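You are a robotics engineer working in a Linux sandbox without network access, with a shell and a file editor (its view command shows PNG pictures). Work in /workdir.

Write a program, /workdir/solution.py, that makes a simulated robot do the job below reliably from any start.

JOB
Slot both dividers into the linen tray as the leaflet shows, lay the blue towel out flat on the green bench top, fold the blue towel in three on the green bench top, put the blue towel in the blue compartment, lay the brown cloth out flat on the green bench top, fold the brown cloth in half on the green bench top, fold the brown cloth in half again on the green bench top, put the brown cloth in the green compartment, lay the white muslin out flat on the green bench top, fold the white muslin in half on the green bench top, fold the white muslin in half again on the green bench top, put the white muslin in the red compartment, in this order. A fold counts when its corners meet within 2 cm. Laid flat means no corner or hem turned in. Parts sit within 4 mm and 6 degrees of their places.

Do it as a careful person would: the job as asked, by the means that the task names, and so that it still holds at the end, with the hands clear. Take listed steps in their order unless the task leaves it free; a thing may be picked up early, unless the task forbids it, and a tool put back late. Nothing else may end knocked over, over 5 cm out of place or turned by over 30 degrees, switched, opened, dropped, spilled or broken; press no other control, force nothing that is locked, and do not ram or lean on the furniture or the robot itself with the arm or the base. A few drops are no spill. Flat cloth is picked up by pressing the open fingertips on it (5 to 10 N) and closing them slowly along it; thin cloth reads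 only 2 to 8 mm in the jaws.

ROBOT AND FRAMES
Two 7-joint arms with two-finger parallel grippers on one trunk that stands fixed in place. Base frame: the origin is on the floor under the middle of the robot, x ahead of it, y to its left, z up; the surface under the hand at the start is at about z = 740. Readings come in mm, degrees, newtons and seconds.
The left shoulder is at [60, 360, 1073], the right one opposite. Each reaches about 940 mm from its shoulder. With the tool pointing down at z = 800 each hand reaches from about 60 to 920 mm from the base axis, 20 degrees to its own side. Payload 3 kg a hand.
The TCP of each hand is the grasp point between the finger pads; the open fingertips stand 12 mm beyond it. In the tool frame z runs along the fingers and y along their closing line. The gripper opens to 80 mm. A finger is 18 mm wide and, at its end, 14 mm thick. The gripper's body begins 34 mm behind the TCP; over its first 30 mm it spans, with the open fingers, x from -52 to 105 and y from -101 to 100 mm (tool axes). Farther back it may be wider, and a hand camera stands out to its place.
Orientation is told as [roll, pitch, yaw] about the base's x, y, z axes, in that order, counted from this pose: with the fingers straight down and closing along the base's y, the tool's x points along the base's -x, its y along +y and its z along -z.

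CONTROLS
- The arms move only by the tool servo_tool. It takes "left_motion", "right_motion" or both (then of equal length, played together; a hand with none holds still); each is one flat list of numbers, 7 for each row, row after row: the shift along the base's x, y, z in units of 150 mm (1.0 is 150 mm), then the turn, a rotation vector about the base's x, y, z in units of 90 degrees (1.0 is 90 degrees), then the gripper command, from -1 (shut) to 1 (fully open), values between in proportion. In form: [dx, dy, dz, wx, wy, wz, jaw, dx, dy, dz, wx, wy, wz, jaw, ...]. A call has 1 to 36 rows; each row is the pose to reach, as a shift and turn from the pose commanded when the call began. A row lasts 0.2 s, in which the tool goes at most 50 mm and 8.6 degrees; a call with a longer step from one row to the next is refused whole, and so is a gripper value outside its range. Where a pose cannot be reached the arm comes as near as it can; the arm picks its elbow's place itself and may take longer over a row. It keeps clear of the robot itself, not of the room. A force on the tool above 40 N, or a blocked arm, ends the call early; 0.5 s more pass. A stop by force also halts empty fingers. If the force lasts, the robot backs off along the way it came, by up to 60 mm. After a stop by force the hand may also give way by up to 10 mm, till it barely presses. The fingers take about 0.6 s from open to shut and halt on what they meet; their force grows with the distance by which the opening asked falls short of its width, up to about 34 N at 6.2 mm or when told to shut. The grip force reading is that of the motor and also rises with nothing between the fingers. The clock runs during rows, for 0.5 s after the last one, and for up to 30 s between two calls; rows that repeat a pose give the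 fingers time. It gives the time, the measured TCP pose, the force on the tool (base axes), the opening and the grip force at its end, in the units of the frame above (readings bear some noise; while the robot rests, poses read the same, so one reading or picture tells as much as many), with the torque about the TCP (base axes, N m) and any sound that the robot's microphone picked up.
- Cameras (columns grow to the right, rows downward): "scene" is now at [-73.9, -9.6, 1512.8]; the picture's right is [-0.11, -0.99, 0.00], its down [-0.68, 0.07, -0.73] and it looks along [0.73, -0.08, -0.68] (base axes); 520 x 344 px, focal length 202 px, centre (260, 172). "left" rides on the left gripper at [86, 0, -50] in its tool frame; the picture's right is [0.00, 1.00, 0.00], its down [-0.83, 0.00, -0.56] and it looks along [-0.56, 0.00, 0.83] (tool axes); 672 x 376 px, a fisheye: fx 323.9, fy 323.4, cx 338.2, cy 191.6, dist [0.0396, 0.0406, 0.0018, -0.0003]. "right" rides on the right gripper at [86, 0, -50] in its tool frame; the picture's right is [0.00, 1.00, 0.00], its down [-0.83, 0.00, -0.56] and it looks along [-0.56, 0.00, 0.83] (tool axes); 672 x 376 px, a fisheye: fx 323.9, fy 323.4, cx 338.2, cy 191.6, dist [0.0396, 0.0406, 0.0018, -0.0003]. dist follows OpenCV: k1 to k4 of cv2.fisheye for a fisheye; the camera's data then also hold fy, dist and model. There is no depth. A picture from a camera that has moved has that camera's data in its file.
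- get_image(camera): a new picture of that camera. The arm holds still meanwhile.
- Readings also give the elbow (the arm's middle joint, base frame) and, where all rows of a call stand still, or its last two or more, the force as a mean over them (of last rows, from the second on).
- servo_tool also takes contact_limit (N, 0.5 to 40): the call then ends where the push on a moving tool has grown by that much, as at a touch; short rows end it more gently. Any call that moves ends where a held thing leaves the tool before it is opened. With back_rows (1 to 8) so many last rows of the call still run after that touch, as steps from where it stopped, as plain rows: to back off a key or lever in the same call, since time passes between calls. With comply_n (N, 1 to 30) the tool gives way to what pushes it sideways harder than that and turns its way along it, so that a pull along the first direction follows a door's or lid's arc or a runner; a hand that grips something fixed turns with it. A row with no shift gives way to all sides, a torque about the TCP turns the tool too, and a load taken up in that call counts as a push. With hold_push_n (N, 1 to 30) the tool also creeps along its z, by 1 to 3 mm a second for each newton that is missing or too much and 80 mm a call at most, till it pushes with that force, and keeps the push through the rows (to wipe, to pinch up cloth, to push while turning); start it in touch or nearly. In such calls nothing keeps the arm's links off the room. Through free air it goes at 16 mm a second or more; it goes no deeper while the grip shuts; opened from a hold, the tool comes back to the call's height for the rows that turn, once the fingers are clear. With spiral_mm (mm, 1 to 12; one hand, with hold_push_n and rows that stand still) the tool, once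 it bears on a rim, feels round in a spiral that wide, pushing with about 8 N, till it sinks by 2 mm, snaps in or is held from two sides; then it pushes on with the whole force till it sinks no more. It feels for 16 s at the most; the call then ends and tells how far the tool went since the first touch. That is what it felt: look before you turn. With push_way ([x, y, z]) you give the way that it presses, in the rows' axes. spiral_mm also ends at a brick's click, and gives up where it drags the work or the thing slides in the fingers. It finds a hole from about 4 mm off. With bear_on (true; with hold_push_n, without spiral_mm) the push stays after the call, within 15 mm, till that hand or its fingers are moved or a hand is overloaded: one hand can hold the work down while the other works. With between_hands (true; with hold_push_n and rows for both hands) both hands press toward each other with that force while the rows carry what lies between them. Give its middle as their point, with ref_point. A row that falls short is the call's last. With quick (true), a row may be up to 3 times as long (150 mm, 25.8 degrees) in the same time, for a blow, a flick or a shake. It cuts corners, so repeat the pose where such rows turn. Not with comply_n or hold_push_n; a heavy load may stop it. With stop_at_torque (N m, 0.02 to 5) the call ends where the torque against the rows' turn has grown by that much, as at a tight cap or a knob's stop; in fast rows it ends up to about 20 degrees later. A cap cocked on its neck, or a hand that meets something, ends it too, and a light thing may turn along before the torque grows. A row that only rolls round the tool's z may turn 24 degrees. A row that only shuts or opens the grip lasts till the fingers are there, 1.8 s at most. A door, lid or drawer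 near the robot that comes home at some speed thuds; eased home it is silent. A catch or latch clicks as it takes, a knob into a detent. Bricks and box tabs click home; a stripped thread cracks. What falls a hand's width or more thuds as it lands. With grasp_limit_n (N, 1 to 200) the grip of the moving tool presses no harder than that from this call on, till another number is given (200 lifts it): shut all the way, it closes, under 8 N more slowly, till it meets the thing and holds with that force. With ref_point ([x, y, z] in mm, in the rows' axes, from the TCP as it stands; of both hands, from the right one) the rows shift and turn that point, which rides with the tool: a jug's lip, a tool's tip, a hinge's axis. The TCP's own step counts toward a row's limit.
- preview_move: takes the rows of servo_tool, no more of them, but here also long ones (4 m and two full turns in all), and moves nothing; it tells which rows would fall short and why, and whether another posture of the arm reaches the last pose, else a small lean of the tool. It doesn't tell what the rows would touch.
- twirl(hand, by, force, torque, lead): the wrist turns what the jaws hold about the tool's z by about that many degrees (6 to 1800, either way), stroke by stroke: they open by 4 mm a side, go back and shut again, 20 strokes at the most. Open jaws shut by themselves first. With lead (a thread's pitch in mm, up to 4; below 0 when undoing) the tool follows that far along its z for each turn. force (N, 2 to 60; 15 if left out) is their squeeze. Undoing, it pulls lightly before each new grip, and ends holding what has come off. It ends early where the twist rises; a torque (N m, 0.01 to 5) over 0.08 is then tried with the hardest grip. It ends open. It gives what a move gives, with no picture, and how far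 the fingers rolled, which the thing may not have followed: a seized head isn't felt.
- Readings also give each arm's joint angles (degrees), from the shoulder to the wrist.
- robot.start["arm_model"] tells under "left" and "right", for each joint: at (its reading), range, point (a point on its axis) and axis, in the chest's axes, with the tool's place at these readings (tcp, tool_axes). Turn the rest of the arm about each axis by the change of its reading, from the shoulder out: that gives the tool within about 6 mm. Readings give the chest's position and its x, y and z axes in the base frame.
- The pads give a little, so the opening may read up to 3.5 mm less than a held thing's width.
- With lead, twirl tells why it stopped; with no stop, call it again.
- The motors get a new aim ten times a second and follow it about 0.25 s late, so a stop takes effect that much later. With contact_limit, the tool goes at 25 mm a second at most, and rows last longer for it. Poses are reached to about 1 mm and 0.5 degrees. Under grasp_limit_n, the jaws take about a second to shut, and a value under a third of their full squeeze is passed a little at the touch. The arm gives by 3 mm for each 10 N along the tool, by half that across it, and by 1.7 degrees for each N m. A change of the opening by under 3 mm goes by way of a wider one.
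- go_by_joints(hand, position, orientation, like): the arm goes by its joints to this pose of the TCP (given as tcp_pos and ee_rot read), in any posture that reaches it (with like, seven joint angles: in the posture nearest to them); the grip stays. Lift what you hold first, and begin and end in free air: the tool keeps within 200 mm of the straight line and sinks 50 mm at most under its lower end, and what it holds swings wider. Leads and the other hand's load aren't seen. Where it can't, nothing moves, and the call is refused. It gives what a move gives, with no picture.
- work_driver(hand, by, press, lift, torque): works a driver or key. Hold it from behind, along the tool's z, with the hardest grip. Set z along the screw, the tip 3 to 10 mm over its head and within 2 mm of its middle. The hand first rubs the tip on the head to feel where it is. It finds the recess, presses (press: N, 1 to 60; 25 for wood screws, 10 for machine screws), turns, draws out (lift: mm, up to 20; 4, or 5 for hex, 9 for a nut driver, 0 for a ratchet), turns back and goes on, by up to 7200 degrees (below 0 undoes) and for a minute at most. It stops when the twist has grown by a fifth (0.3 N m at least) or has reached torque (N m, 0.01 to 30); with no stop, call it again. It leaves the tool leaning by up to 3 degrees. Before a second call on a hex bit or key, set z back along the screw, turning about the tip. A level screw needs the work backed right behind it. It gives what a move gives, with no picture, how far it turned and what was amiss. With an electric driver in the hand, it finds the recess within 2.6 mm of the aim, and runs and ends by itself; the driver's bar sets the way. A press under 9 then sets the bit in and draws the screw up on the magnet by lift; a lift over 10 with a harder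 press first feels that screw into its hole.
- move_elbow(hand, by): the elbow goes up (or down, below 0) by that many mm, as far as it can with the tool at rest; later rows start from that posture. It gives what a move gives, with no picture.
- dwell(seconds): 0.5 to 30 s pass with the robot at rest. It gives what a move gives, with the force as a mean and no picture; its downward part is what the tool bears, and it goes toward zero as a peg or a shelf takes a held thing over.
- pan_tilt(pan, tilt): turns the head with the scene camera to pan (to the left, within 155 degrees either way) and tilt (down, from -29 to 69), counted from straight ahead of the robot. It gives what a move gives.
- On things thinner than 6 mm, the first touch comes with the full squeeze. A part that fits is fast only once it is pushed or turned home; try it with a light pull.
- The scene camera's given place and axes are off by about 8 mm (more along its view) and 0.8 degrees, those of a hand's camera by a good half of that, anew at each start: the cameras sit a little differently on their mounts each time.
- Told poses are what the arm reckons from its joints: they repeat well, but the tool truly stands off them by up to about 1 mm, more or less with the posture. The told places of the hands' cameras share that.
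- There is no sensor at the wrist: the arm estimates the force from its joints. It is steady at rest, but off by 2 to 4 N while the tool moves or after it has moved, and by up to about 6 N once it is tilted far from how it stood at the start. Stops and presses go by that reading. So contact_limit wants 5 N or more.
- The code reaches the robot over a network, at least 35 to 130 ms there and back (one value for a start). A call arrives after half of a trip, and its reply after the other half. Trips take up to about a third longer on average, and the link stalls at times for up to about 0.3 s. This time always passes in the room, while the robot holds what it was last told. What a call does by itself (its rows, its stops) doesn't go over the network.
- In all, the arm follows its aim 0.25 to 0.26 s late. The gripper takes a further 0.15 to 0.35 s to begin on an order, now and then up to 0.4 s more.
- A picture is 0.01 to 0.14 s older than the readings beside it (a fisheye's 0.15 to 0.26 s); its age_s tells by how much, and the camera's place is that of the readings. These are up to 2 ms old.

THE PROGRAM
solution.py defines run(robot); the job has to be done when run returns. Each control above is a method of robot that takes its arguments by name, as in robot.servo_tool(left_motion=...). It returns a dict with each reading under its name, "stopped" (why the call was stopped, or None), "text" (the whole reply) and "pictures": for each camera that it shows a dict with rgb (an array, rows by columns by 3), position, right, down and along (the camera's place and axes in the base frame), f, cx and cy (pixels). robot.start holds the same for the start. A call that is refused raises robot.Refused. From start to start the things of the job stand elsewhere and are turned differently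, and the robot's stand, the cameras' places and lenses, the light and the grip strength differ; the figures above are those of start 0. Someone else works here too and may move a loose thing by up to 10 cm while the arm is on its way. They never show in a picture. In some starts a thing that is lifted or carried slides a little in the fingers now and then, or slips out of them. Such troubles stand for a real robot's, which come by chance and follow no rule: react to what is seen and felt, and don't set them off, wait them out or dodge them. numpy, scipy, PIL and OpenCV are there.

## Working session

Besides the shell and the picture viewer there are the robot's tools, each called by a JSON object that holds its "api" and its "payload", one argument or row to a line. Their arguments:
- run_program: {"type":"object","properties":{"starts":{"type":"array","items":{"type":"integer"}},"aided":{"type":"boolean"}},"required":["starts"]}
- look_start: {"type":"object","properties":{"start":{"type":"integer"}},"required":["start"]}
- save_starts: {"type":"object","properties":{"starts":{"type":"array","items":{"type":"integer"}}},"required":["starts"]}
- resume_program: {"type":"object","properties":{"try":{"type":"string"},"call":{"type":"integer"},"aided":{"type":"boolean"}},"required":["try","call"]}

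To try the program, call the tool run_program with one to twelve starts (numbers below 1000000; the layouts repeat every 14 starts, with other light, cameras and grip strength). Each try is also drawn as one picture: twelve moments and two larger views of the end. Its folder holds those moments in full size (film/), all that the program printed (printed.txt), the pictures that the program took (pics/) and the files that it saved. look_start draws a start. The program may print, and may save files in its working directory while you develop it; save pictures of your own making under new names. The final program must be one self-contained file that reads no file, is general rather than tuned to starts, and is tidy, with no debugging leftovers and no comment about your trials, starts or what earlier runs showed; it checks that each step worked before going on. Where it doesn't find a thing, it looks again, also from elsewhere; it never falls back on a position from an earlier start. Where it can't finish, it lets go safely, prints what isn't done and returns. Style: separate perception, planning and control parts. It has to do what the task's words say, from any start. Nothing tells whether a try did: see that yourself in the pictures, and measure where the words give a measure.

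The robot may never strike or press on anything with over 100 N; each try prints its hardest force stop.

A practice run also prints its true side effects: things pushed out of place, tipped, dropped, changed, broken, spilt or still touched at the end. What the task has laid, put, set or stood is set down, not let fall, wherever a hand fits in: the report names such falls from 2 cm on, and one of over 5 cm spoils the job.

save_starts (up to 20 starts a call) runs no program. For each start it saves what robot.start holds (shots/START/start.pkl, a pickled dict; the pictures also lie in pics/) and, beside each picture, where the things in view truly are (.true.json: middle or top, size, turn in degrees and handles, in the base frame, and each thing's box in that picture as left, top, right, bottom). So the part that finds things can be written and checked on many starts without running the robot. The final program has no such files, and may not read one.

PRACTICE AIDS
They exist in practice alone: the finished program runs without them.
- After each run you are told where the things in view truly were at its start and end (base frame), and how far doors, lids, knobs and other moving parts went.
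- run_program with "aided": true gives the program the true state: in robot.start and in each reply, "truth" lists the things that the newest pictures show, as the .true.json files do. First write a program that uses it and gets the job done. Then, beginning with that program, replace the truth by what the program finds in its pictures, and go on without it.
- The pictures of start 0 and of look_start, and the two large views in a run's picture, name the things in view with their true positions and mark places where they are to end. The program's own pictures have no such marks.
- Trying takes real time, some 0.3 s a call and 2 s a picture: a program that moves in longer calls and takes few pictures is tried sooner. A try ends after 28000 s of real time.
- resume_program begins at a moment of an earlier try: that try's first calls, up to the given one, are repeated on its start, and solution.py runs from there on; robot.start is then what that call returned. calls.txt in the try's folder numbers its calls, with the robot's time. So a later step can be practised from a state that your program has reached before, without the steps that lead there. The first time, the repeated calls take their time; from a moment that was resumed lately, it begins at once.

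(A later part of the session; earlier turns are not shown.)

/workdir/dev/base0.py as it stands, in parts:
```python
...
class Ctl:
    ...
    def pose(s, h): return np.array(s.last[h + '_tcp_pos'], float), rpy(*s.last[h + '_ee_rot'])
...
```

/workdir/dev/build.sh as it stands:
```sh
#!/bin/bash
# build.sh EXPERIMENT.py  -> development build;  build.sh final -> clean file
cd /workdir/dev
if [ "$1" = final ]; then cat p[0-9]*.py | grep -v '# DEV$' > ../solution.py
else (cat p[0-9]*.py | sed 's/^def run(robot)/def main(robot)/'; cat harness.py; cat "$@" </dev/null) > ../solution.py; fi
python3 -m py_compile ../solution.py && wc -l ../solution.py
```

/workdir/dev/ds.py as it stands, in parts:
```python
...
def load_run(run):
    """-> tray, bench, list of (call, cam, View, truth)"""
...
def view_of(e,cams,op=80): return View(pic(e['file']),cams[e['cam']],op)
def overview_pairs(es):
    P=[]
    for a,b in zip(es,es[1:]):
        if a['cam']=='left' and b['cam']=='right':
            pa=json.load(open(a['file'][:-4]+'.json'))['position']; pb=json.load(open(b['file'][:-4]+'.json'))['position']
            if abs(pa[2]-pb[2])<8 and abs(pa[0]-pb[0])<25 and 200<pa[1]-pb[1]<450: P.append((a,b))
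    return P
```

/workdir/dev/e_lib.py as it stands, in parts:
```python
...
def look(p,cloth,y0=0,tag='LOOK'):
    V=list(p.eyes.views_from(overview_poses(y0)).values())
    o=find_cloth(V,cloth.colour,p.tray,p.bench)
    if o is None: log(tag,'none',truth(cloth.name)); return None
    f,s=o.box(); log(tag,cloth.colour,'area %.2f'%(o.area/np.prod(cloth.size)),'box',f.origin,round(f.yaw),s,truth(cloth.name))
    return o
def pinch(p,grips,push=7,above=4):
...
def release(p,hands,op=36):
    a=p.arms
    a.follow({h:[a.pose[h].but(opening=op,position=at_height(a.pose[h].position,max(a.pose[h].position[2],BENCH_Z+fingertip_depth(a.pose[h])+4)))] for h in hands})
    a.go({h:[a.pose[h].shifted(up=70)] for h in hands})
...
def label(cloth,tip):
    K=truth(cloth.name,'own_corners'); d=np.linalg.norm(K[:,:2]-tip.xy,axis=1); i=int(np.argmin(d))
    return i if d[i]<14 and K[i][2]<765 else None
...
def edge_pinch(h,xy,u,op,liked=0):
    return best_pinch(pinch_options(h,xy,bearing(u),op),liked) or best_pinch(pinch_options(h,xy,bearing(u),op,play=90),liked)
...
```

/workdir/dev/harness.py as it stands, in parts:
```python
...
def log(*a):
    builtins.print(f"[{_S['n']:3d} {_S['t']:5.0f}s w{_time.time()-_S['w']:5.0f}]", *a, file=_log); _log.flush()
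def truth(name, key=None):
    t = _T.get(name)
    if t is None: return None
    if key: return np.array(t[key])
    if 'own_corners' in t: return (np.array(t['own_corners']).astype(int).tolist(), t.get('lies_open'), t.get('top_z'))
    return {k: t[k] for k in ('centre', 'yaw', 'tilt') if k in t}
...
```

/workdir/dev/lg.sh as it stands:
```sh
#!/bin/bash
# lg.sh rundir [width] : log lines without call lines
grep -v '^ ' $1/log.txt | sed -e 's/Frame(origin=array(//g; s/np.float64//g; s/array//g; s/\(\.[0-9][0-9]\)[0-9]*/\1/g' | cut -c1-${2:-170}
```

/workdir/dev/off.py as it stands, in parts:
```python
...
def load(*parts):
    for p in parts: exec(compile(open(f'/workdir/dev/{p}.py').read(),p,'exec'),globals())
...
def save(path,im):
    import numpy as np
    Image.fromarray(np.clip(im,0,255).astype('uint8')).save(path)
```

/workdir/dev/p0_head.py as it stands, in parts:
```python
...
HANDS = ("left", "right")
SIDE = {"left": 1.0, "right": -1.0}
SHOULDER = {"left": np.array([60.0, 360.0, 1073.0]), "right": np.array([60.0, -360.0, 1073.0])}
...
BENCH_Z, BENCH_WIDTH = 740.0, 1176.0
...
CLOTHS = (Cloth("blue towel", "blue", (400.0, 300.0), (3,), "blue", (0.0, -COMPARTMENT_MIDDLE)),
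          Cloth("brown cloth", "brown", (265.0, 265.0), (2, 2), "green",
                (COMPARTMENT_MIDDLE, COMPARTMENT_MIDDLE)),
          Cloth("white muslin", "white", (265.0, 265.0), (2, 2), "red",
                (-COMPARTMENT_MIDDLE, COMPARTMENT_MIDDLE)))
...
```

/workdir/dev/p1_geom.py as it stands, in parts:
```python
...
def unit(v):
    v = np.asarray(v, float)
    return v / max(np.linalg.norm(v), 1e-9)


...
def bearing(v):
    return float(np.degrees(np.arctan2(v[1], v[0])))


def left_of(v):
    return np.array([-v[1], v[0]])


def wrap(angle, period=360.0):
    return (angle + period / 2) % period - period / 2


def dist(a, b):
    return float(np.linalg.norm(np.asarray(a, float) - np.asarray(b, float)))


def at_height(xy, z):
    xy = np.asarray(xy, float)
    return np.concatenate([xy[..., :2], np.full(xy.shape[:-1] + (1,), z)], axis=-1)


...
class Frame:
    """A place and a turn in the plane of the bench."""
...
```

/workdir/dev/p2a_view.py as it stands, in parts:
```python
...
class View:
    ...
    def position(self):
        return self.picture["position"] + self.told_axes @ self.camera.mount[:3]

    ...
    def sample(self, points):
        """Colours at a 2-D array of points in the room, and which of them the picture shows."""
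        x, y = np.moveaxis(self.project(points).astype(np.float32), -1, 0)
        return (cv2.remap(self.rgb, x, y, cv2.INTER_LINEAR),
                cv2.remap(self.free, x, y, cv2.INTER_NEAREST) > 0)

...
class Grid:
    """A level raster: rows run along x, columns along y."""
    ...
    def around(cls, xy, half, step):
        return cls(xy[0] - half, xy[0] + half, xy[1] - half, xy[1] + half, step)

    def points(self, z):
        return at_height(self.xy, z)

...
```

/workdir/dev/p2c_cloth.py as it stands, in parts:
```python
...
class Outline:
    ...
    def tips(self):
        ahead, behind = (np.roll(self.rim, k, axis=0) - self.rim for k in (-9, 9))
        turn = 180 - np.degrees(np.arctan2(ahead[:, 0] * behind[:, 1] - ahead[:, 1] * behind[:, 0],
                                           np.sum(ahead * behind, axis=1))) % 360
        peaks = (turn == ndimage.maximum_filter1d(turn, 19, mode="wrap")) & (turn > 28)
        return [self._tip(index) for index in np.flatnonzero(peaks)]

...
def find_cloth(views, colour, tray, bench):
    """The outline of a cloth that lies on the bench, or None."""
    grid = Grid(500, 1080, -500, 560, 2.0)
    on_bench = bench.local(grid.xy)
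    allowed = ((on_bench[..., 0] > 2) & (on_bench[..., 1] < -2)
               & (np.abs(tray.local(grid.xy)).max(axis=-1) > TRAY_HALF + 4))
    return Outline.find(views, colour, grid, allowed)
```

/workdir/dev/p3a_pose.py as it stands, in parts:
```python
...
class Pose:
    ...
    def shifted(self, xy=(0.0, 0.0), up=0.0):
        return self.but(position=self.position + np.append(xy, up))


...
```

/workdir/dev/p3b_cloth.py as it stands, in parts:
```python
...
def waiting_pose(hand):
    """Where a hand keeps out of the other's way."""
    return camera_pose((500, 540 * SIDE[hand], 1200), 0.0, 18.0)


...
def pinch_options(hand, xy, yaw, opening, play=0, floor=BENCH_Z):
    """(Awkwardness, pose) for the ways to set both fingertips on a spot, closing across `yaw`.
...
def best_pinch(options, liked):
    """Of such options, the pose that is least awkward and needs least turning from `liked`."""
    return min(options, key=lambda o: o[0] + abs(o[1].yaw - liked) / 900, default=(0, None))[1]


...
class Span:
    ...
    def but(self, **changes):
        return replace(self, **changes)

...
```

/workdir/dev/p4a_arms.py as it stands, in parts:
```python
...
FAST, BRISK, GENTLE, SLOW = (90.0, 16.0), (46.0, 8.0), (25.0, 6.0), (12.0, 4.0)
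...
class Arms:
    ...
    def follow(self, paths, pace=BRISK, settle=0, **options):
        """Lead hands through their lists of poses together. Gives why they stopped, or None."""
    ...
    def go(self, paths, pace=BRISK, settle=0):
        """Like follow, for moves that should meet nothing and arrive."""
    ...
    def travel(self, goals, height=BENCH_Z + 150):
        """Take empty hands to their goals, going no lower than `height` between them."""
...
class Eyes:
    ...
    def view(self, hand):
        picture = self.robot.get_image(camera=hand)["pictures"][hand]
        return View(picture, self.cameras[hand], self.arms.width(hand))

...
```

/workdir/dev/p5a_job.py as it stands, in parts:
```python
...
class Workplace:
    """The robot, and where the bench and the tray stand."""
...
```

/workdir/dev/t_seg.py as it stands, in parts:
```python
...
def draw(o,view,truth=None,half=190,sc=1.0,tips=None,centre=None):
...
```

```bash
cd /workdir; cat > dev/seq.py <<'E'
# seq.py out colour|auto half scale run... : one row per run, the overview pictures
__name__='x'
exec(open('/workdir/dev/t_seg.py').read())
out,half,sc=sys.argv[1],float(sys.argv[2]),float(sys.argv[3]); rows=[]
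import re
for spec in sys.argv[4:]:
    run,_,sl=spec.partition(':'); run='runs/'+run
    tray,bench,cams,es=load_run(run); r=[]
    L={int(m.group(1)):m.group(2) for m in re.finditer(r'^\[ *(\d+) [^\]]*\] (?:LOOK|FOLD\d) (\w+)',open(run+'/log.txt').read(),re.M)}
    P=[(a,b) for a,b in overview_pairs(es) if b['call'] in L]
    if sl: P=eval('P['+sl.replace('~',':')+']')
    for a,b in P:
        c=[c for c in CLOTHS if c.colour==L[b['call']]][0]; V=[view_of(e,cams) for e in (a,b)]; o=find_cloth(V,c.colour,tray,bench)
        im=draw(o,V[0] if o.middle[1]>0 else V[1],b['truth'].get(c.name),half,sc,tips=[t for t in o.tips() if t.angle<140]); cv2.putText(im,f"{run[-8:]} {b['call']}",(2,10),0,0.35,(0,0,0),1); r.append(im)
    rows.append(np.hstack(r))
W=max(r.shape[1] for r in rows); save(out,np.vstack([np.pad(r,((0,2),(0,W-r.shape[1]),(0,0))) for r in rows]))
E
python3 dev/seq.py v/m.png 200 0.75 012_start7:1~7 012_start8:1~7 012_start6:-6~ 012_start5:1~7; ls -la --time-style=full-iso runs/012_start*/log.txt | cut -c30-120; tail -qn1 runs/012_start*/log.txt
```

```text
7 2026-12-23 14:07:27.701934187 +0000 runs/012_start0/log.txt
0 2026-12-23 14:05:50.513930635 +0000 runs/012_start1/log.txt
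2 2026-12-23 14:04:08.637926911 +0000 runs/012_start10/log.txt
1 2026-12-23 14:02:04.301922367 +0000 runs/012_start11/log.txt
5 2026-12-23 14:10:38.249941151 +0000 runs/012_start2/log.txt
2 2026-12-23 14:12:39.201945572 +0000 runs/012_start3/log.txt
8 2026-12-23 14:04:51.773928488 +0000 runs/012_start4/log.txt
9 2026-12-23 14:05:16.841929404 +0000 runs/012_start5/log.txt
9 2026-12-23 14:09:45.585939227 +0000 runs/012_start6/log.txt
3 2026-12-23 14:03:51.773926295 +0000 runs/012_start7/log.txt
4 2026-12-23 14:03:59.325926571 +0000 runs/012_start8/log.txt
0 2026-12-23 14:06:00.185930988 +0000 runs/012_start9/log.txt
[170   269s w  775] END
[134   215s w  674] END
[104   160s w  620] END
[100   138s w  494] END
[206   296s w 1008] END
[152   279s w 1129] END
[147   238s w  661] END
[113   182s w  641] END
[137   271s w  908] END
[100   149s w  556] END
[105   156s w  565] END
[108   189s w  731] END
```

View /workdir/v/m.png

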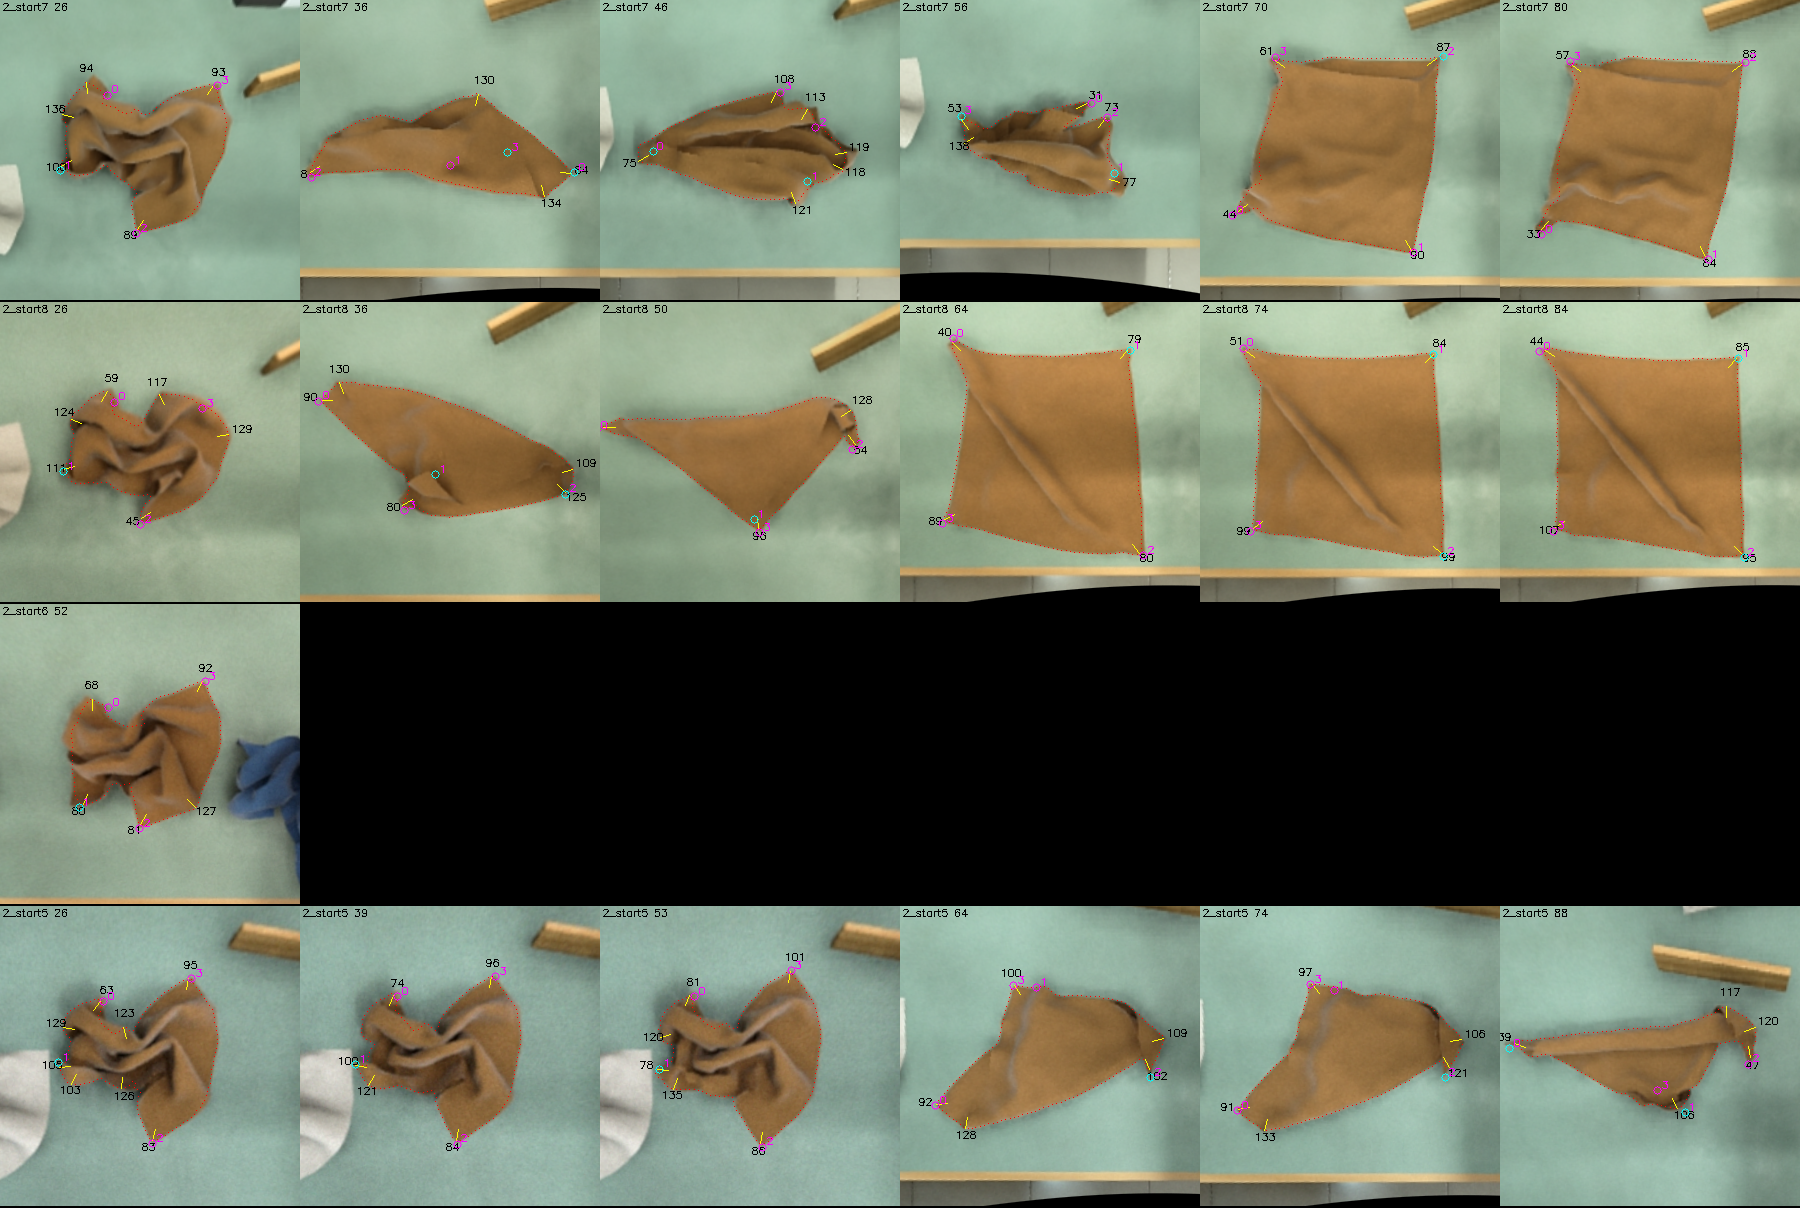

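```bash
cd /workdir; for i in 0 1 2 3 4 5 6 7 8 9 10 11; do echo == $i; dev/lg.sh runs/012_start$i 190 | grep "ACT\|pinch\|taut\|SETB\|GIVE\|descent\|preview" | sed -e "s/'//g; s/  */ /g; s/\[ *\([0-9]*\) *[0-9]*s w *[0-9]*\]/\1/" | cut -c1-150; done
```

```text
== 0
49 SETBACK the short divider did not find its slots
57 SETBACK the short divider is no longer where it was
64 SETBACK the short divider is no longer where it was
71 SETBACK the short divider is no longer where it was
78 GIVEUP the short divider is out of reach
87 pinch {left: (3.0, ([732.6, 54.2, 758.8]), 0, 0)}
94 preview left hand would fall short: row 3, 4, 5 (row 3: the arm would meet the other arm; short by 92.0 mm and 43.0 degrees; another posture of the
95 ACT pair (0, None) 0.35 [-150. 135.]
100 pinch {left: (2.3, ([ 738.1, -112.2, 758.2]), -157, 25), right: (3.0, ([ 641.2, -275.3, 755. ]), 53, 0)}
102 taut 190 -> 437 [2.3, 3.0] [2.5, 3.0] [0.8, -3.6, 0.3] [-1.3, 1.5, 0.0] stopped in row 12 (left hand): the force on the tool changed
110 ACT pair (0, 1) 1.17 [-135. 135.]
114 pinch {left: (3.5, ([833. , 125.1, 756. ]), -83, 15), right: (0.0, ([662.5, -0.7, 753.8]), -15, 0)}
120 ACT pair (0, 1) 1.16 [-120. 135.]
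125 pinch {left: (3.7, ([832.4, 119.5, 755.8]), -77, 13), right: (0.0, ([666.7, 6. , 753.7]), -18, 0)}
131 ACT pair (0, 1) 1.16 [-120. 135.]
135 pinch {left: (3.7, ([830.7, 123.7, 753.9]), -81, 12), right: (0.0, ([669.1, 11.1, 753.7]), -17, 0)}
141 ACT pair (0, 1) 1.15 [-120. 135.]
145 pinch {left: (3.7, ([835.6, 125.8, 754.3]), -82, 18), right: (0.0, ([666. , 18.3, 753.9]), -21, 0)}
151 ACT pair (0, 1) 1.15 [-120. 135.]
155 pinch {left: (3.7, ([839.5, 127.7, 754.2]), -80, 18), right: (0.0, ([665.6, 20.1, 753.8]), -24, 0)}
161 ACT pair (0, 1) 1.14 [-120. 135.]
165 pinch {left: (3.7, ([843.5, 127.2, 754.8]), -77, 20), right: (0.0, ([668.6, 19.6, 753.8]), -26, 0)}
== 1
55 pinch {left: (3.9, ([720.5, 150.9, 756.6]), 0, 0)}
62 ACT pair (0, 3) 1.0 [-135. 135.]
67 pinch {left: (4.4, ([761.6, -1.2, 760.2]), -122, 0), right: (0.0, ([ 807. , -166.4, 753.8]), 161, 0)}
74 ACT pair (0, 3) 1.0 [-135. 135.]
78 pinch {left: (6.5, ([760.2, -3.2, 757.8]), -135, 0), right: (0.0, ([ 811. , -168.1, 754.2]), 157, 0)}
84 ACT pair (0, 3) 1.0 [-135. 135.]
88 pinch {left: (4.4, ([757.8, 1. , 756.2]), -126, 0), right: (0.0, ([ 811.8, -172.4, 753.7]), 157, 0)}
94 ACT pair (0, 3) 1.0 [-135. 135.]
98 pinch {left: (7.0, ([760.5, -4.2, 756.8]), -130, 0), right: (0.0, ([ 812.1, -173.4, 753.7]), 157, 0)}
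104 preview left hand would fall short: row 3, 4 (row 3: the arm would meet the other arm; short by 5.0 mm and 2.0 degrees; another posture of the arm
104 ACT trail right 3 0.31
108 pinch {right: (0.0, ([ 815.3, -174. , 753.8]), -22, 0)}
114 ACT pair (0, 3) 0.97 [-150. 135.]
118 pinch {left: (8.6, ([764.7, -14.3, 757.7]), -140, 8), right: (0.0, ([ 816.8, -175.8, 754.4]), 157, 0)}
123 ACT trail right 1 0.3
128 pinch {right: (3.4, ([686.6, -29.4, 756.8]), 7, 0)}
== 2
20 SETBACK the long divider is no longer where it was
27 SETBACK the long divider is no longer where it was
34 SETBACK the long divider is no longer where it was
45 SETBACK stopped in row 8 (right hand): the held thing left the tool; the commanded pose is now the measured one
53 SETBACK the long divider is no longer where it was
54 GIVEUP the long divider is no longer where it was
70 SETBACK the short divider does not sit in its slots
78 SETBACK the short divider is no longer where it was
85 SETBACK the short divider is no longer where it was
92 SETBACK the short divider is no longer where it was
99 SETBACK the short divider is no longer where it was
100 GIVEUP the short divider is no longer where it was
109 pinch {left: (3.8, ([780.5, 68.8, 759.6]), 0, 0)}
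116 preview left hand would fall short: row 3, 4, 5 (row 3: the arm would meet the other arm; short by 66.0 mm and 30.0 degrees; another posture of th
117 ACT pair (None, 3) 0.45 [-135. 135.]
121 pinch {left: (2.5, ([676.9, -95.9, 759.3]), -87, 0), right: (0.0, ([ 747.2, -268.1, 754.3]), 152, 0)}
127 preview left hand would fall short: row 3, 4, 5 (row 3: the arm would meet the other arm; short by 77.0 mm and 36.0 degrees; another posture of th
128 ACT pair (None, 3) 0.42 [-135. 135.]
134 pinch {left: (3.2, ([682.8, -92.4, 759.1]), -82, 0), right: (0.0, ([ 751. , -270.7, 754.2]), 153, 0)}
140 ACT pair (0, 3) 1.12 [-165. 135.]
146 pinch {left: (3.5, ([ 750. , -101. , 758.8]), -169, 20), right: (0.0, ([ 754.9, -270.2, 754.3]), 150, 0)}
153 ACT pair (0, 3) 1.13 [-165. 135.]
158 pinch {left: (4.8, ([ 751. , -101.6, 758.1]), -174, 18), right: (0.0, ([ 760.8, -274.7, 754.3]), 150, 0)}
165 ACT pair (0, 3) 1.12 [-165. 135.]
171 pinch {left: (4.5, ([ 749. , -108.7, 759.5]), -170, 22), right: (0.0, ([ 762.2, -277.5, 754.3]), 153, 0)}
178 ACT pair (0, 3) 1.12 [-165. 135.]
184 pinch {left: (4.5, ([ 747.6, -108. , 760.5]), -171, 20), right: (0.0, ([ 762.6, -279.7, 754.4]), 152, 0)}
191 preview left hand would fall short: row 3, 4 (row 3: the arm would meet the other arm; short by 43.0 mm and 22.0 degrees; another posture of the a
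192 preview left hand would fall short: row 3, 4, 6 (row 3: the arm would meet the other arm; short by 105.0 mm and 10.0 degrees; another posture of t
193 ACT pair (1, None) 0.41 [-135. 135.]
197 pinch {left: (2.2, ([ 662.5, -113.8, 755.9]), -7, 0), right: (1.0, ([ 621.1, -280.8, 754.7]), 55, 0)}
199 taut 173 -> 347 [2.2, 1.0] [2.2, 1.0] [0.1, -2.6, 0.6] [2.8, 2.2, 1.9] stopped in row 9 (right hand): the force on the tool changed
== 3
24 SETBACK stopped in row 8 (right hand): the held thing left the tool; the commanded pose is now the measured one
67 pinch {left: (9.8, ([778.5, 64.4, 756.1]), 0, 0)}
74 preview left hand would fall short: row 3, 4, 5 (row 3: the arm would meet the other arm; short by 80.0 mm and 38.0 degrees; another posture of the
74 ACT trail right 0 0.31
79 pinch {right: (2.3, ([ 739.1, -107.9, 759.4]), 41, 0)}
85 ACT trail right 0 0.3
90 pinch {right: (3.5, ([683.9, 144.8, 759.6]), 38, 5)}
96 ACT trail right 2 0.31
100 pinch {right: (1.6, ([656. , -52.8, 754.8]), 75, 0)}
107 ACT pair (3, 0) 1.2 [-135. 135.]
113 pinch {left: (2.7, ([728.5, 68.7, 758.1]), -148, 0), right: (2.0, ([ 710. , -143.4, 756.4]), 175, 0)}
115 taut 212 -> 348 [2.3, 2.0] [2.7, 2.0] [-1.4, -3.9, -1.3] [-1.0, 2.7, -0.7] stopped in row 8 (right hand): the force on the tool changed
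122 ACT trail right 2 0.31
126 pinch {right: (2.3, ([636.2, 85.8, 753.9]), -34, 0)}
132 ACT trail right 2 0.31
136 pinch {right: (3.1, ([ 695.8, -289.1, 754.8]), -1, 0)}
142 ACT trail right 2 0.3
146 pinch {right: (2.3, ([696.5, 137.6, 756. ]), -5, 8)}
== 4
30 SETBACK the long divider did not find its slots
73 pinch {left: (4.0, ([803.6, 55.4, 755.4]), 0, 5)}
80 preview left hand would fall short: row 3, 4 (row 3: the arm would meet the other arm; short by 29.0 mm and 13.0 degrees; another posture of the ar
81 ACT pair (None, 3) 0.43 [-135. 135.]
87 pinch {left: (2.2, ([689.3, -93.2, 760.1]), -76, 0), right: (0.0, ([ 754.9, -246.8, 754.2]), 170, 0)}
94 preview left hand would fall short: row 3, 4, 5 (row 3: the arm would meet the other arm; short by 27.0 mm and 13.0 degrees; another posture of the
95 ACT pair (None, 3) 0.41 [-135. 135.]
101 pinch {left: (2.5, ([ 677.6, -100.3, 760. ]), -80, 0), right: (0.0, ([ 761. , -252.9, 754.2]), 167, 0)}
108 ACT pair (0, 3) 0.97 [-135. 135.]
109 SETBACK stopped in row 11 (left hand): the force on the tool passed its limit at 40 N (the readings are from after the stop) (hand on the other ar
114 ACT pair (0, 3) 0.97 [-135. 135.]
115 SETBACK stopped in row 11 (right hand): the force on the tool passed its limit at 40 N (the readings are from after the stop); the commanded pose 
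120 preview left hand would fall short: row 3 (row 3: the arm would meet the other arm; short by 5.0 mm and 2.0 degrees; another posture of the arm re
121 ACT pair (None, 3) 0.4 [-135. 135.]
127 pinch {left: (2.5, ([ 679.8, -100.6, 759.6]), -86, 0), right: (0.0, ([ 767.2, -251.5, 754.3]), 168, 0)}
134 ACT pair (0, 3) 0.97 [-135. 135.]
135 SETBACK stopped in row 11 (right hand): the force on the tool passed its limit at 40 N (the readings are from after the stop); the commanded pose 
142 ACT pair (0, 3) 0.98 [-135. 135.]
143 SETBACK stopped in row 11 (left hand): the force on the tool passed its limit at 40 N (the readings are from after the stop) (hand on the other ar
== 5
20 pinch {right: (6.9, ([ 699. , -193.9, 760.2]), 0, 0)}
27 ACT pair (None, 3) 0.36 [-135. 135.]
33 pinch {left: (1.8, ([752.4, 135.7, 754.9]), -85, 0), right: (0.0, ([846.9, -11. , 758.4]), 170, 35)}
40 preview left hand would fall short: row 4, 5, 6, 7, 8, 9 (row 4: the arm would meet the other arm; short by 55.0 mm and 225.0 degrees; another post
41 ACT pair (None, 3) 0.35 [-135. 135.]
47 pinch {left: (2.1, ([747.4, 137.8, 757.4]), -29, 0), right: (0.0, ([848. , -9. , 756.4]), 170, 35)}
54 preview left hand would fall short: row 4, 5, 6, 7, 8, 9 (row 4: the arm would meet the other arm; short by 63.0 mm and 257.0 degrees; another post
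54 ACT trail left 2 0.31
58 pinch {left: (1.8, ([671.3, 22.6, 753.8]), -8, 0)}
65 ACT pair (3, 2) 1.2 [-135. 135.]
69 pinch {left: (0.0, ([772.3, 13.4, 754.1]), -146, 0), right: (1.6, ([ 699.2, -144.6, 754.7]), 23, 0)}
75 ACT pair (0, None) 0.43 [-135. 135.]
79 pinch {left: (1.8, ([630.9, 102.8, 753.6]), -82, 0), right: (1.6, ([ 715.8, -149.2, 755.4]), 102, 0)}
81 taut 267 -> 323 [1.8, 1.6] [1.8, 1.6] [0.7, -4.4, -0.3] [1.1, 2.8, 0.7] stopped in row 4 (right hand): the force on the tool changed
89 ACT pair (0, None) 0.43 [-135. 135.]
94 pinch {left: (2.3, ([801.5, 100.2, 752.9]), -107, 0), right: (0.0, ([745.6, -78.6, 755. ]), 23, 0)}
100 ACT pair (0, None) 0.42 [-135. 135.]
104 pinch {left: (2.3, ([803.2, 100.4, 752.6]), -104, 0), right: (8.3, ([ 822.5, -169.9, 755.9]), 102, 0)}
106 taut 272 -> 324 [2.3, 6.4] [2.3, 6.7] [1.0, -2.8, 0.7] [0.5, 3.2, 1.0] stopped in row 4 (right hand): the force on the tool changed
== 6
57 pinch {left: (2.4, ([719.4, -11.2, 758.6]), 0, 0)}
63 ACT trail right 3 0.3
67 pinch {right: (0.0, ([ 748.1, -279.1, 753.8]), 0, 0)}
72 ACT trail right 3 0.31
78 pinch {right: (0.0, ([ 749.6, -279.6, 753.9]), -2, 0)}
83 ACT trail right 3 0.3
87 pinch {right: (0.0, ([ 749.7, -282.3, 753.8]), -3, 0)}
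92 ACT trail right 1 0.3
97 pinch {right: (2.4, ([ 673.9, -161.5, 760.1]), 15, 0)}
103 ACT trail right None 0.17
107 pinch {right: (2.1, ([ 615.1, -175.9, 755. ]), 26, 0)}
113 ACT trail right 1 0.31
117 pinch {right: (1.8, ([ 666.8, -101.1, 755.2]), 32, 0)}
124 ACT pair (0, 1) 1.2 [-135. 135.]
128 pinch {left: (2.1, ([606.1, -36.2, 753.9]), 6, 0), right: (2.4, ([ 780. , -173.5, 753.5]), 101, 0)}
130 taut 221 -> 223 [2.1, 2.4] [2.1, 2.4] [-0.7, -3.9, 1.1] [0.2, 5.7, -0.4] stopped in row 2 (left hand): the force on the tool changed 
== 7
20 pinch {right: (5.1, ([ 674.3, -205.9, 757.6]), 0, 0)}
26 ACT trail right 2 0.31
30 pinch {right: (2.0, ([715.2, 36.1, 754.6]), -34, 0)}
36 ACT trail right 0 0.31
40 pinch {right: (2.0, ([ 668.2, -175.5, 754.1]), 88, 0)}
46 ACT trail right 3 0.31
50 pinch {right: (1.7, ([756.2, -8.6, 755.5]), -25, 0)}
57 ACT pair (3, 2) 1.2 [-135. 135.]
61 pinch {left: (2.4, ([678.5, 142.6, 753.5]), -144, 0), right: (2.0, ([680.7, -30.9, 754.4]), 143, 0)}
63 taut 166 -> 201 [2.4, 2.0] [2.4, 2.0] [-0.2, -3.5, 0.1] [-0.7, 2.5, 0.1] stopped in row 4 (left hand): the force on the tool changed 
71 ACT pair (0, 1) 1.2 [-135. 135.]
75 pinch {left: (2.4, ([645.5, 115.1, 753.7]), -54, 0), right: (0.0, ([595.8, -77.9, 754.1]), 34, 0)}
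81 ACT pair (0, 1) 1.2 [-135. 135.]
85 pinch {left: (2.4, ([626.4, 112.3, 753.3]), -44, 0), right: (0.0, ([589.6, -74.6, 754.2]), 28, 0)}
91 ACT pair (0, 1) 1.2 [-135. 135.]
95 pinch {left: (2.4, ([614.3, 104. , 753.5]), -37, 0), right: (0.0, ([587.8, -73.3, 754.2]), 30, 0)}
== 8
20 pinch {right: (4.6, ([ 674.5, -207. , 757.6]), 0, 0)}
26 ACT trail left 2 0.31
30 pinch {left: (1.8, ([702.3, 36. , 754.2]), -55, 0)}
37 ACT pair (0, None) 0.43 [-135. 135.]
41 pinch {left: (1.8, ([802.1, 105. , 753.7]), -90, 0), right: (1.4, ([ 704.4, -183.6, 754.3]), 105, 0)}
43 taut 306 -> 362 [1.9, 1.4] [1.9, 1.4] [-0.5, -4.2, -0.9] [0.0, 4.8, -0.9] stopped in row 3 (left hand): the force on the tool changed 
51 ACT pair (0, 3) 1.0 [-135. 135.]
55 pinch {left: (2.4, ([801.1, 154.1, 753.2]), -88, 0), right: (1.8, ([689.2, -17.5, 754.3]), 7, 0)}
57 taut 208 -> 219 [2.4, 1.6] [2.4, 1.6] [-0.8, -3.0, 0.0] [-0.3, 4.7, -1.5] stopped in row 2 (right hand): the force on the tool changed
65 ACT pair (3, 2) 1.2 [-135. 135.]
69 pinch {left: (0.0, ([616.2, 92.4, 753.7]), -61, 0), right: (1.9, ([ 578.5, -129.4, 753.8]), 40, 0)}
75 ACT pair (3, 2) 1.2 [-135. 135.]
79 pinch {left: (0.0, ([610.7, 86. , 753.7]), -55, 0), right: (1.9, ([ 578.9, -128.5, 753.8]), 47, 0)}
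85 ACT pair (3, 2) 1.2 [-135. 135.]
89 pinch {left: (0.0, ([609.8, 86.5, 753.6]), -56, 0), right: (2.1, ([ 577.8, -126.8, 753.8]), 44, 0)}
95 ACT pair (3, 2) 1.2 [-135. 135.]
100 pinch {left: (0.0, ([609.6, 86.7, 753.7]), -55, 0), right: (1.9, ([ 577.3, -125.2, 754.2]), 45, 0)}
== 9
20 pinch {right: (4.4, ([705.2, -99.2, 760.4]), 0, 0)}
31 pinch {left: (3.1, ([757. , 167. , 755.4]), 0, 0)}
37 ACT trail left 3 0.31
41 pinch {left: (0.0, ([776.3, 366.1, 753.7]), -17, 0)}
46 ACT trail left 2 0.31
50 pinch {left: (1.9, ([600.5, 406.1, 753.6]), -4, 0)}
56 ACT trail right 2 0.31
61 pinch {right: (2.7, ([ 700.7, -145.5, 756.8]), 29, 0)}
67 ACT trail right 0 0.3
71 pinch {right: (1.9, ([679.8, -52.4, 754.5]), -85, 0)}
77 ACT trail left 2 0.31
81 pinch {left: (2.1, ([ 702.2, -101.3, 753.6]), 68, 0)}
87 ACT trail right 0 0.31
91 pinch {right: (1.9, ([668.3, -64.7, 754.6]), 59, 0)}
97 ACT trail left 2 0.31
102 pinch {left: (3.4, ([677. , -56.6, 755. ]), -73, 0)}
== 10
20 pinch {right: (7.2, ([ 623.5, -183. , 760.4]), 0, 0)}
31 pinch {left: (3.6, ([717.9, 60.5, 758.4]), 0, 0)}
37 ACT trail left 3 0.31
41 pinch {left: (0.0, ([752. , 238.2, 753.6]), -33, 0)}
46 ACT trail left 3 0.3
50 pinch {left: (0.0, ([756.5, 240.5, 753.4]), -33, 0)}
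55 ACT trail left 3 0.31
59 pinch {left: (0.0, ([758.2, 241.5, 753.5]), -34, 0)}
64 ACT trail left 2 0.31
68 pinch {left: (2.0, ([617.8, 324. , 753.5]), -24, 0)}
74 ACT trail left 0 0.3
78 pinch {left: (2.0, ([726.6, 109.1, 753.8]), 80, 0)}
85 ACT pair (1, None) 0.45 [-135. 135.]
89 pinch {left: (0.0, ([627.6, -11. , 753.6]), -40, 0), right: (2.7, ([ 667.6, -176.4, 755.6]), 94, 0)}
95 ACT pair (1, None) 0.45 [-135. 135.]
99 pinch {left: (0.0, ([628. , -8. , 753.7]), -48, 0), right: (7.4, ([ 667.7, -179.3, 757. ]), 88, 0)}
== 11
21 pinch {right: (3.5, ([ 706.3, -205.5, 761.6]), 0, 0)}
31 pinch {left: (5.9, ([748. , 40.6, 758.8]), 0, 0)}
37 ACT trail left 3 0.3
41 pinch {left: (0.0, ([735.5, 243. , 753.7]), -36, 0)}
46 ACT trail left 3 0.31
50 pinch {left: (0.0, ([736.6, 243. , 753.7]), -35, 0)}
55 ACT trail left 3 0.3
59 pinch {left: (0.0, ([740.9, 245.3, 753.8]), -36, 0)}
64 ACT trail left 3 0.3
68 pinch {left: (0.0, ([743.5, 246.4, 753.8]), -33, 0)}
73 ACT trail left 3 0.31
77 pinch {left: (0.0, ([744.5, 246.7, 753.5]), -33, 0)}
82 ACT trail left 3 0.31
86 pinch {left: (0.0, ([747.3, 248.9, 753.7]), -32, 0)}
91 ACT trail left 3 0.3
95 pinch {left: (0.0, ([751.2, 251. , 753.7]), -28, 0)}
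```

```bash
cd /workdir
python3 - <<'E'
__name__='x'
exec(open('/workdir/dev/t_seg.py').read())
r=[]
for run,k in (('012_start8',4),('012_start7',6),('012_start6',-1)):
    tray,bench,cams,es=load_run('runs/'+run); a,b=overview_pairs(es)[k]
    v=view_of(b,cams); c=np.array([700,-10]) if k>0 else np.array([760,-15]); h=170 if k>0 else 220
    g=Grid.around(c,h,h/300); im=v.sample(g.points(741))[0][::-1,::-1][:600,:600]; m=np.median(im[200:400,200:400],axis=(0,1)); r.append((im-m)*2.5+128)
S=[pic(f)['rgb'] for f in [e['file'] for run in ('012_start8','012_start7','012_start6') for e in load_run('runs/'+run)[3] if e['cam']=='scene']]
S=[cv2.resize(s[60:260,140:340],None,fx=2.25,fy=2.25,interpolation=cv2.INTER_CUBIC) for s in S][:4]
save('v/m.png',np.vstack([np.hstack(r),np.hstack(S)]))
E
```

```text
(no output)
```

View /workdir/v/m.png

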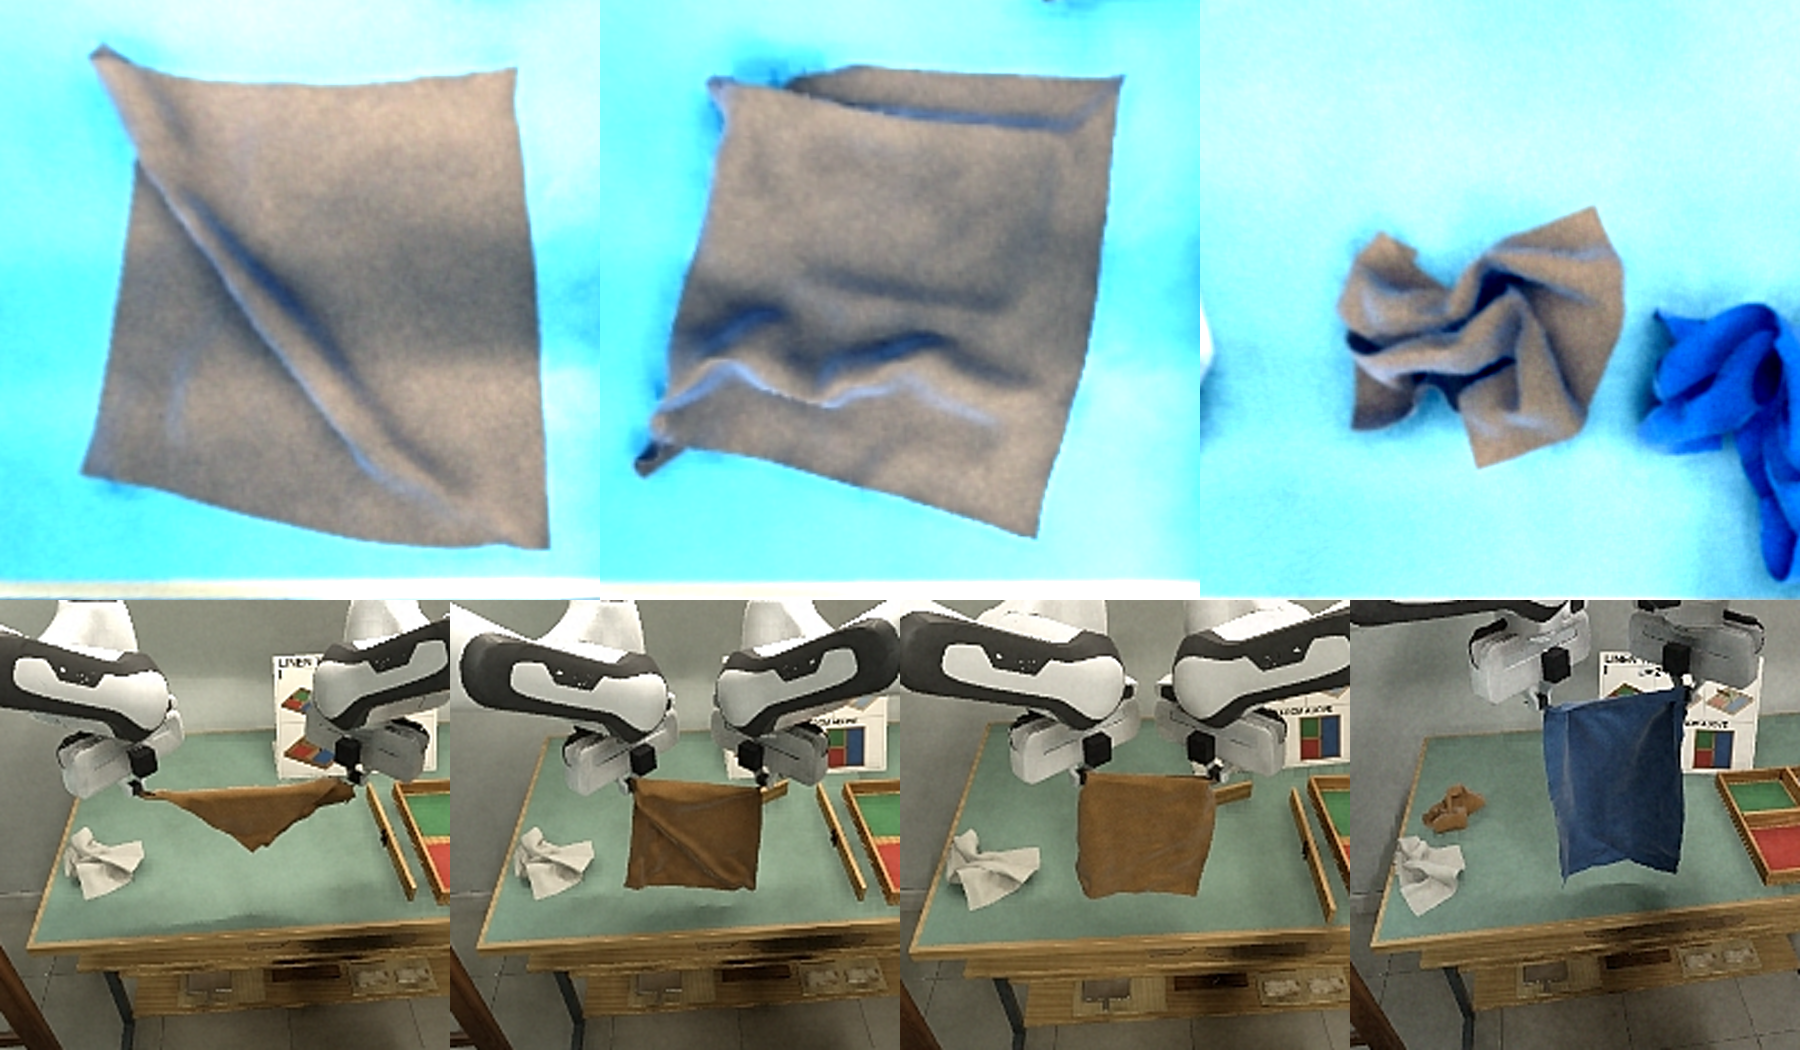

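```bash
cd /workdir; cat > dev/mkcal.py <<'E'
# mkcal.py : embed calibrations of the newest runs, by layout, for resumed experiments
import pickle,sys,glob,re
out={}
for run in sys.argv[1:]:
    t,b,c=pickle.load(open(f'/workdir/runs/{run}/cal.pkl','rb'))
    L=lambda d:{k:(v.tolist() if hasattr(v,'tolist') else v) for k,v in d.items()}
    times={int(l.split()[0]):float(l.split()[1]) for l in open(f'/workdir/runs/{run}/calls.txt') if l[0].isdigit()}
    out[run]=(L(t),L(b),{h:L(x) for h,x in c.items()},sorted(set(times.values())))
open('/workdir/dev/e_cal.py','w').write('CAL='+repr(out)+'''
def resumed(robot):
    run=min(CAL,key=lambda r:min(abs(t-robot.start['t']) for t in CAL[r][3])+(0 if HINT is None else 9*(HINT(robot) not in r)))
    t,b,c,_=CAL[run]; p=Workplace(robot)
    A=lambda d:{k:(np.array(v) if isinstance(v,list) else v) for k,v in d.items()}
    p.tray=Frame(**A(t)); p.bench=Frame(**A(b))
    for h in c: p.eyes.cameras[h].__dict__.update(A(c[h]))
    for h in HANDS: p.arms.pose[h]=p.arms.pose[h].but(yaw=wrap(p.arms.pose[h].yaw+60*SIDE[h])-60*SIDE[h])
    __import__("pickle").dump((p.tray.__dict__, p.bench.__dict__, {h: c.__dict__ for h, c in p.eyes.cameras.items()}), open("cal.pkl", "wb"))
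    log('RESUMED',run,robot.start['t']); return p,run
HINT=None
''')
E
python3 dev/mkcal.py 012_start8 012_start6 012_start7; sed -n '60,66p' runs/012_start8/calls.txt; sed -n '134,138p' runs/012_start6/calls.txt; sed -n '67,71p' runs/012_start7/calls.txt
cat > dev/e_a.py <<'E'
HINT=lambda robot: 'start6' if robot.start['t']>200 else 'start8' if robot.start['t']<105 else 'start7'
def wipe(p,strokes,push=5):
    """strokes: hand -> (from, to)"""
    a=p.arms; G={}
    for h,(s,e) in strokes.items():
        far=max((s,e),key=lambda q:dist(q,SHOULDER[h][:2]))
        g=best_pinch(pinch_options(h,far,bearing(far-SHOULDER[h][:2]),0.0,play=30),0)
        if g is None: log('wipe out of reach',h,far); return
        G[h]=g.but(position=at_height(s,g.position[2]))
    goals={h:waiting_pose(h) for h in HANDS}; goals.update({h:g.shifted(up=50) for h,g in G.items()})
    a.travel(goals,BENCH_Z+110)
    a.follow({h:[g.shifted(up=4)] for h,g in G.items()},GENTLE)
    a.follow({h:[a.pose[h]] for h in G},settle=2,hold_push_n=push,push_way=[0,0,-1])
    st=a.follow({h:[a.pose[h].shifted(strokes[h][1]-strokes[h][0])] for h in G},(8,4),hold_push_n=push,push_way=[0,0,-1])
    if st: log('wipe',st[:90])
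    a.go({h:[a.pose[h].shifted(up=60)] for h in G})
def corners(cloth):
    K=truth(cloth.name,'own_corners')[:,:2]; return K,K.mean(0)
def smooth(p,cloth,i,ins=45,run=45):
    K,c=corners(cloth); pair=sorted((K[i],K[i+2]),key=lambda q:-q[1]); S={}
    for h,k in zip(HANDS,pair):
        d=unit(k-c); S[h]=(k-ins*d,k+(run-ins)*d)
    wipe(p,S)
def test(p,cloth,G,lift=60,drop=8,tag=''):
    a=p.arms; log('TEST',tag)
    if None in G.values(): log('unreachable'); return
    ok=pinch(p,G); S={h:a.pose[h] for h in G}
    K,c=corners(cloth)
    a.go({h:[S[h].shifted(unit(c-S[h].xy)*lift*0.4*(len(G)==1),up=lift)] for h in G},GENTLE,settle=1)
    for h in G: p.eyes.view(h)
    a.go({h:[G[h].shifted(up=drop)  .but(opening=0.0)] for h in G},GENTLE)
    release(p,list(G),44); look(p,cloth)
def main(robot):
    p,run=resumed(robot); a=p.arms
    cloth=CLOTHS[0] if 'start6' in run else CLOTHS[1]
    look(p,cloth)
    for i in (1,0,1): smooth(p,cloth,i); look(p,cloth)
    def near(par):
        K,c=corners(cloth); i=min((par,par+2),key=lambda i:K[i][0]); k=K[i]; d=unit(c-k)
        return ('left' if k[1]>c[1] else 'right'),k,unit(unit(K[(i+1)%4]-k)+unit(K[i-1]-k))
    for par in (1,0):
        h,k,d=near(par); test(p,cloth,{h:edge_pinch(h,k+26*d,left_of(d),36)},tag=f'along {par}')
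    smooth(p,cloth,1); look(p,cloth)
    for ins,op,drop in ((30,44,8),(18,44,25)):
        K,c=corners(cloth); N=K[np.argsort(K[:,0])[:2]]; N=N[np.argsort(-N[:,1])]; v=unit(N[0]-N[1]); u=-left_of(v)
        test(p,cloth,{h:edge_pinch(h,N[i]+ins*u-SIDE[h]*18*v,v,op,-90*SIDE[h]) for i,h in enumerate(HANDS)},drop=drop,tag=f'T1 {ins}')
E
cd dev; ./build.sh e_lib.py e_cal.py e_a.py
```

```text
60 97.4 s servo_tool
61 98.4 s servo_tool
62 101.4 s servo_tool
63 101.5 s get_image
64 101.6 s get_image
65 101.8 s preview_move
66 104.3 s servo_tool
134 267.5 s servo_tool
135 270.7 s servo_tool
136 270.8 s get_image
137 270.9 s get_image
67 109.0 s servo_tool
68 112.1 s servo_tool
69 112.2 s get_image
70 112.3 s get_image
71 112.5 s preview_move
1384 ../solution.py
```

```bash
cd /workdir; wc -l dev/p[0-9]*.py dev/harness.py dev/e_lib.py dev/e_cal.py dev/e_a.py; tail -3 solution.py
```

```text
   64 dev/p0_head.py
   64 dev/p1_geom.py
  194 dev/p2a_view.py
  171 dev/p2b_tray.py
  117 dev/p2c_cloth.py
  142 dev/p3a_pose.py
  149 dev/p3b_cloth.py
  136 dev/p4a_arms.py
  140 dev/p5a_job.py
   39 dev/harness.py
  111 dev/e_lib.py
   11 dev/e_cal.py
   46 dev/e_a.py
 1384 total
    for ins,op,drop in ((30,44,8),(18,44,25)):
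        K,c=corners(cloth); N=K[np.argsort(K[:,0])[:2]]; N=N[np.argsort(-N[:,1])]; v=unit(N[0]-N[1]); u=-left_of(v)
        test(p,cloth,{h:edge_pinch(h,N[i]+ins*u-SIDE[h]*18*v,v,op,-90*SIDE[h]) for i,h in enumerate(HANDS)},drop=drop,tag=f'T1 {ins}')
```

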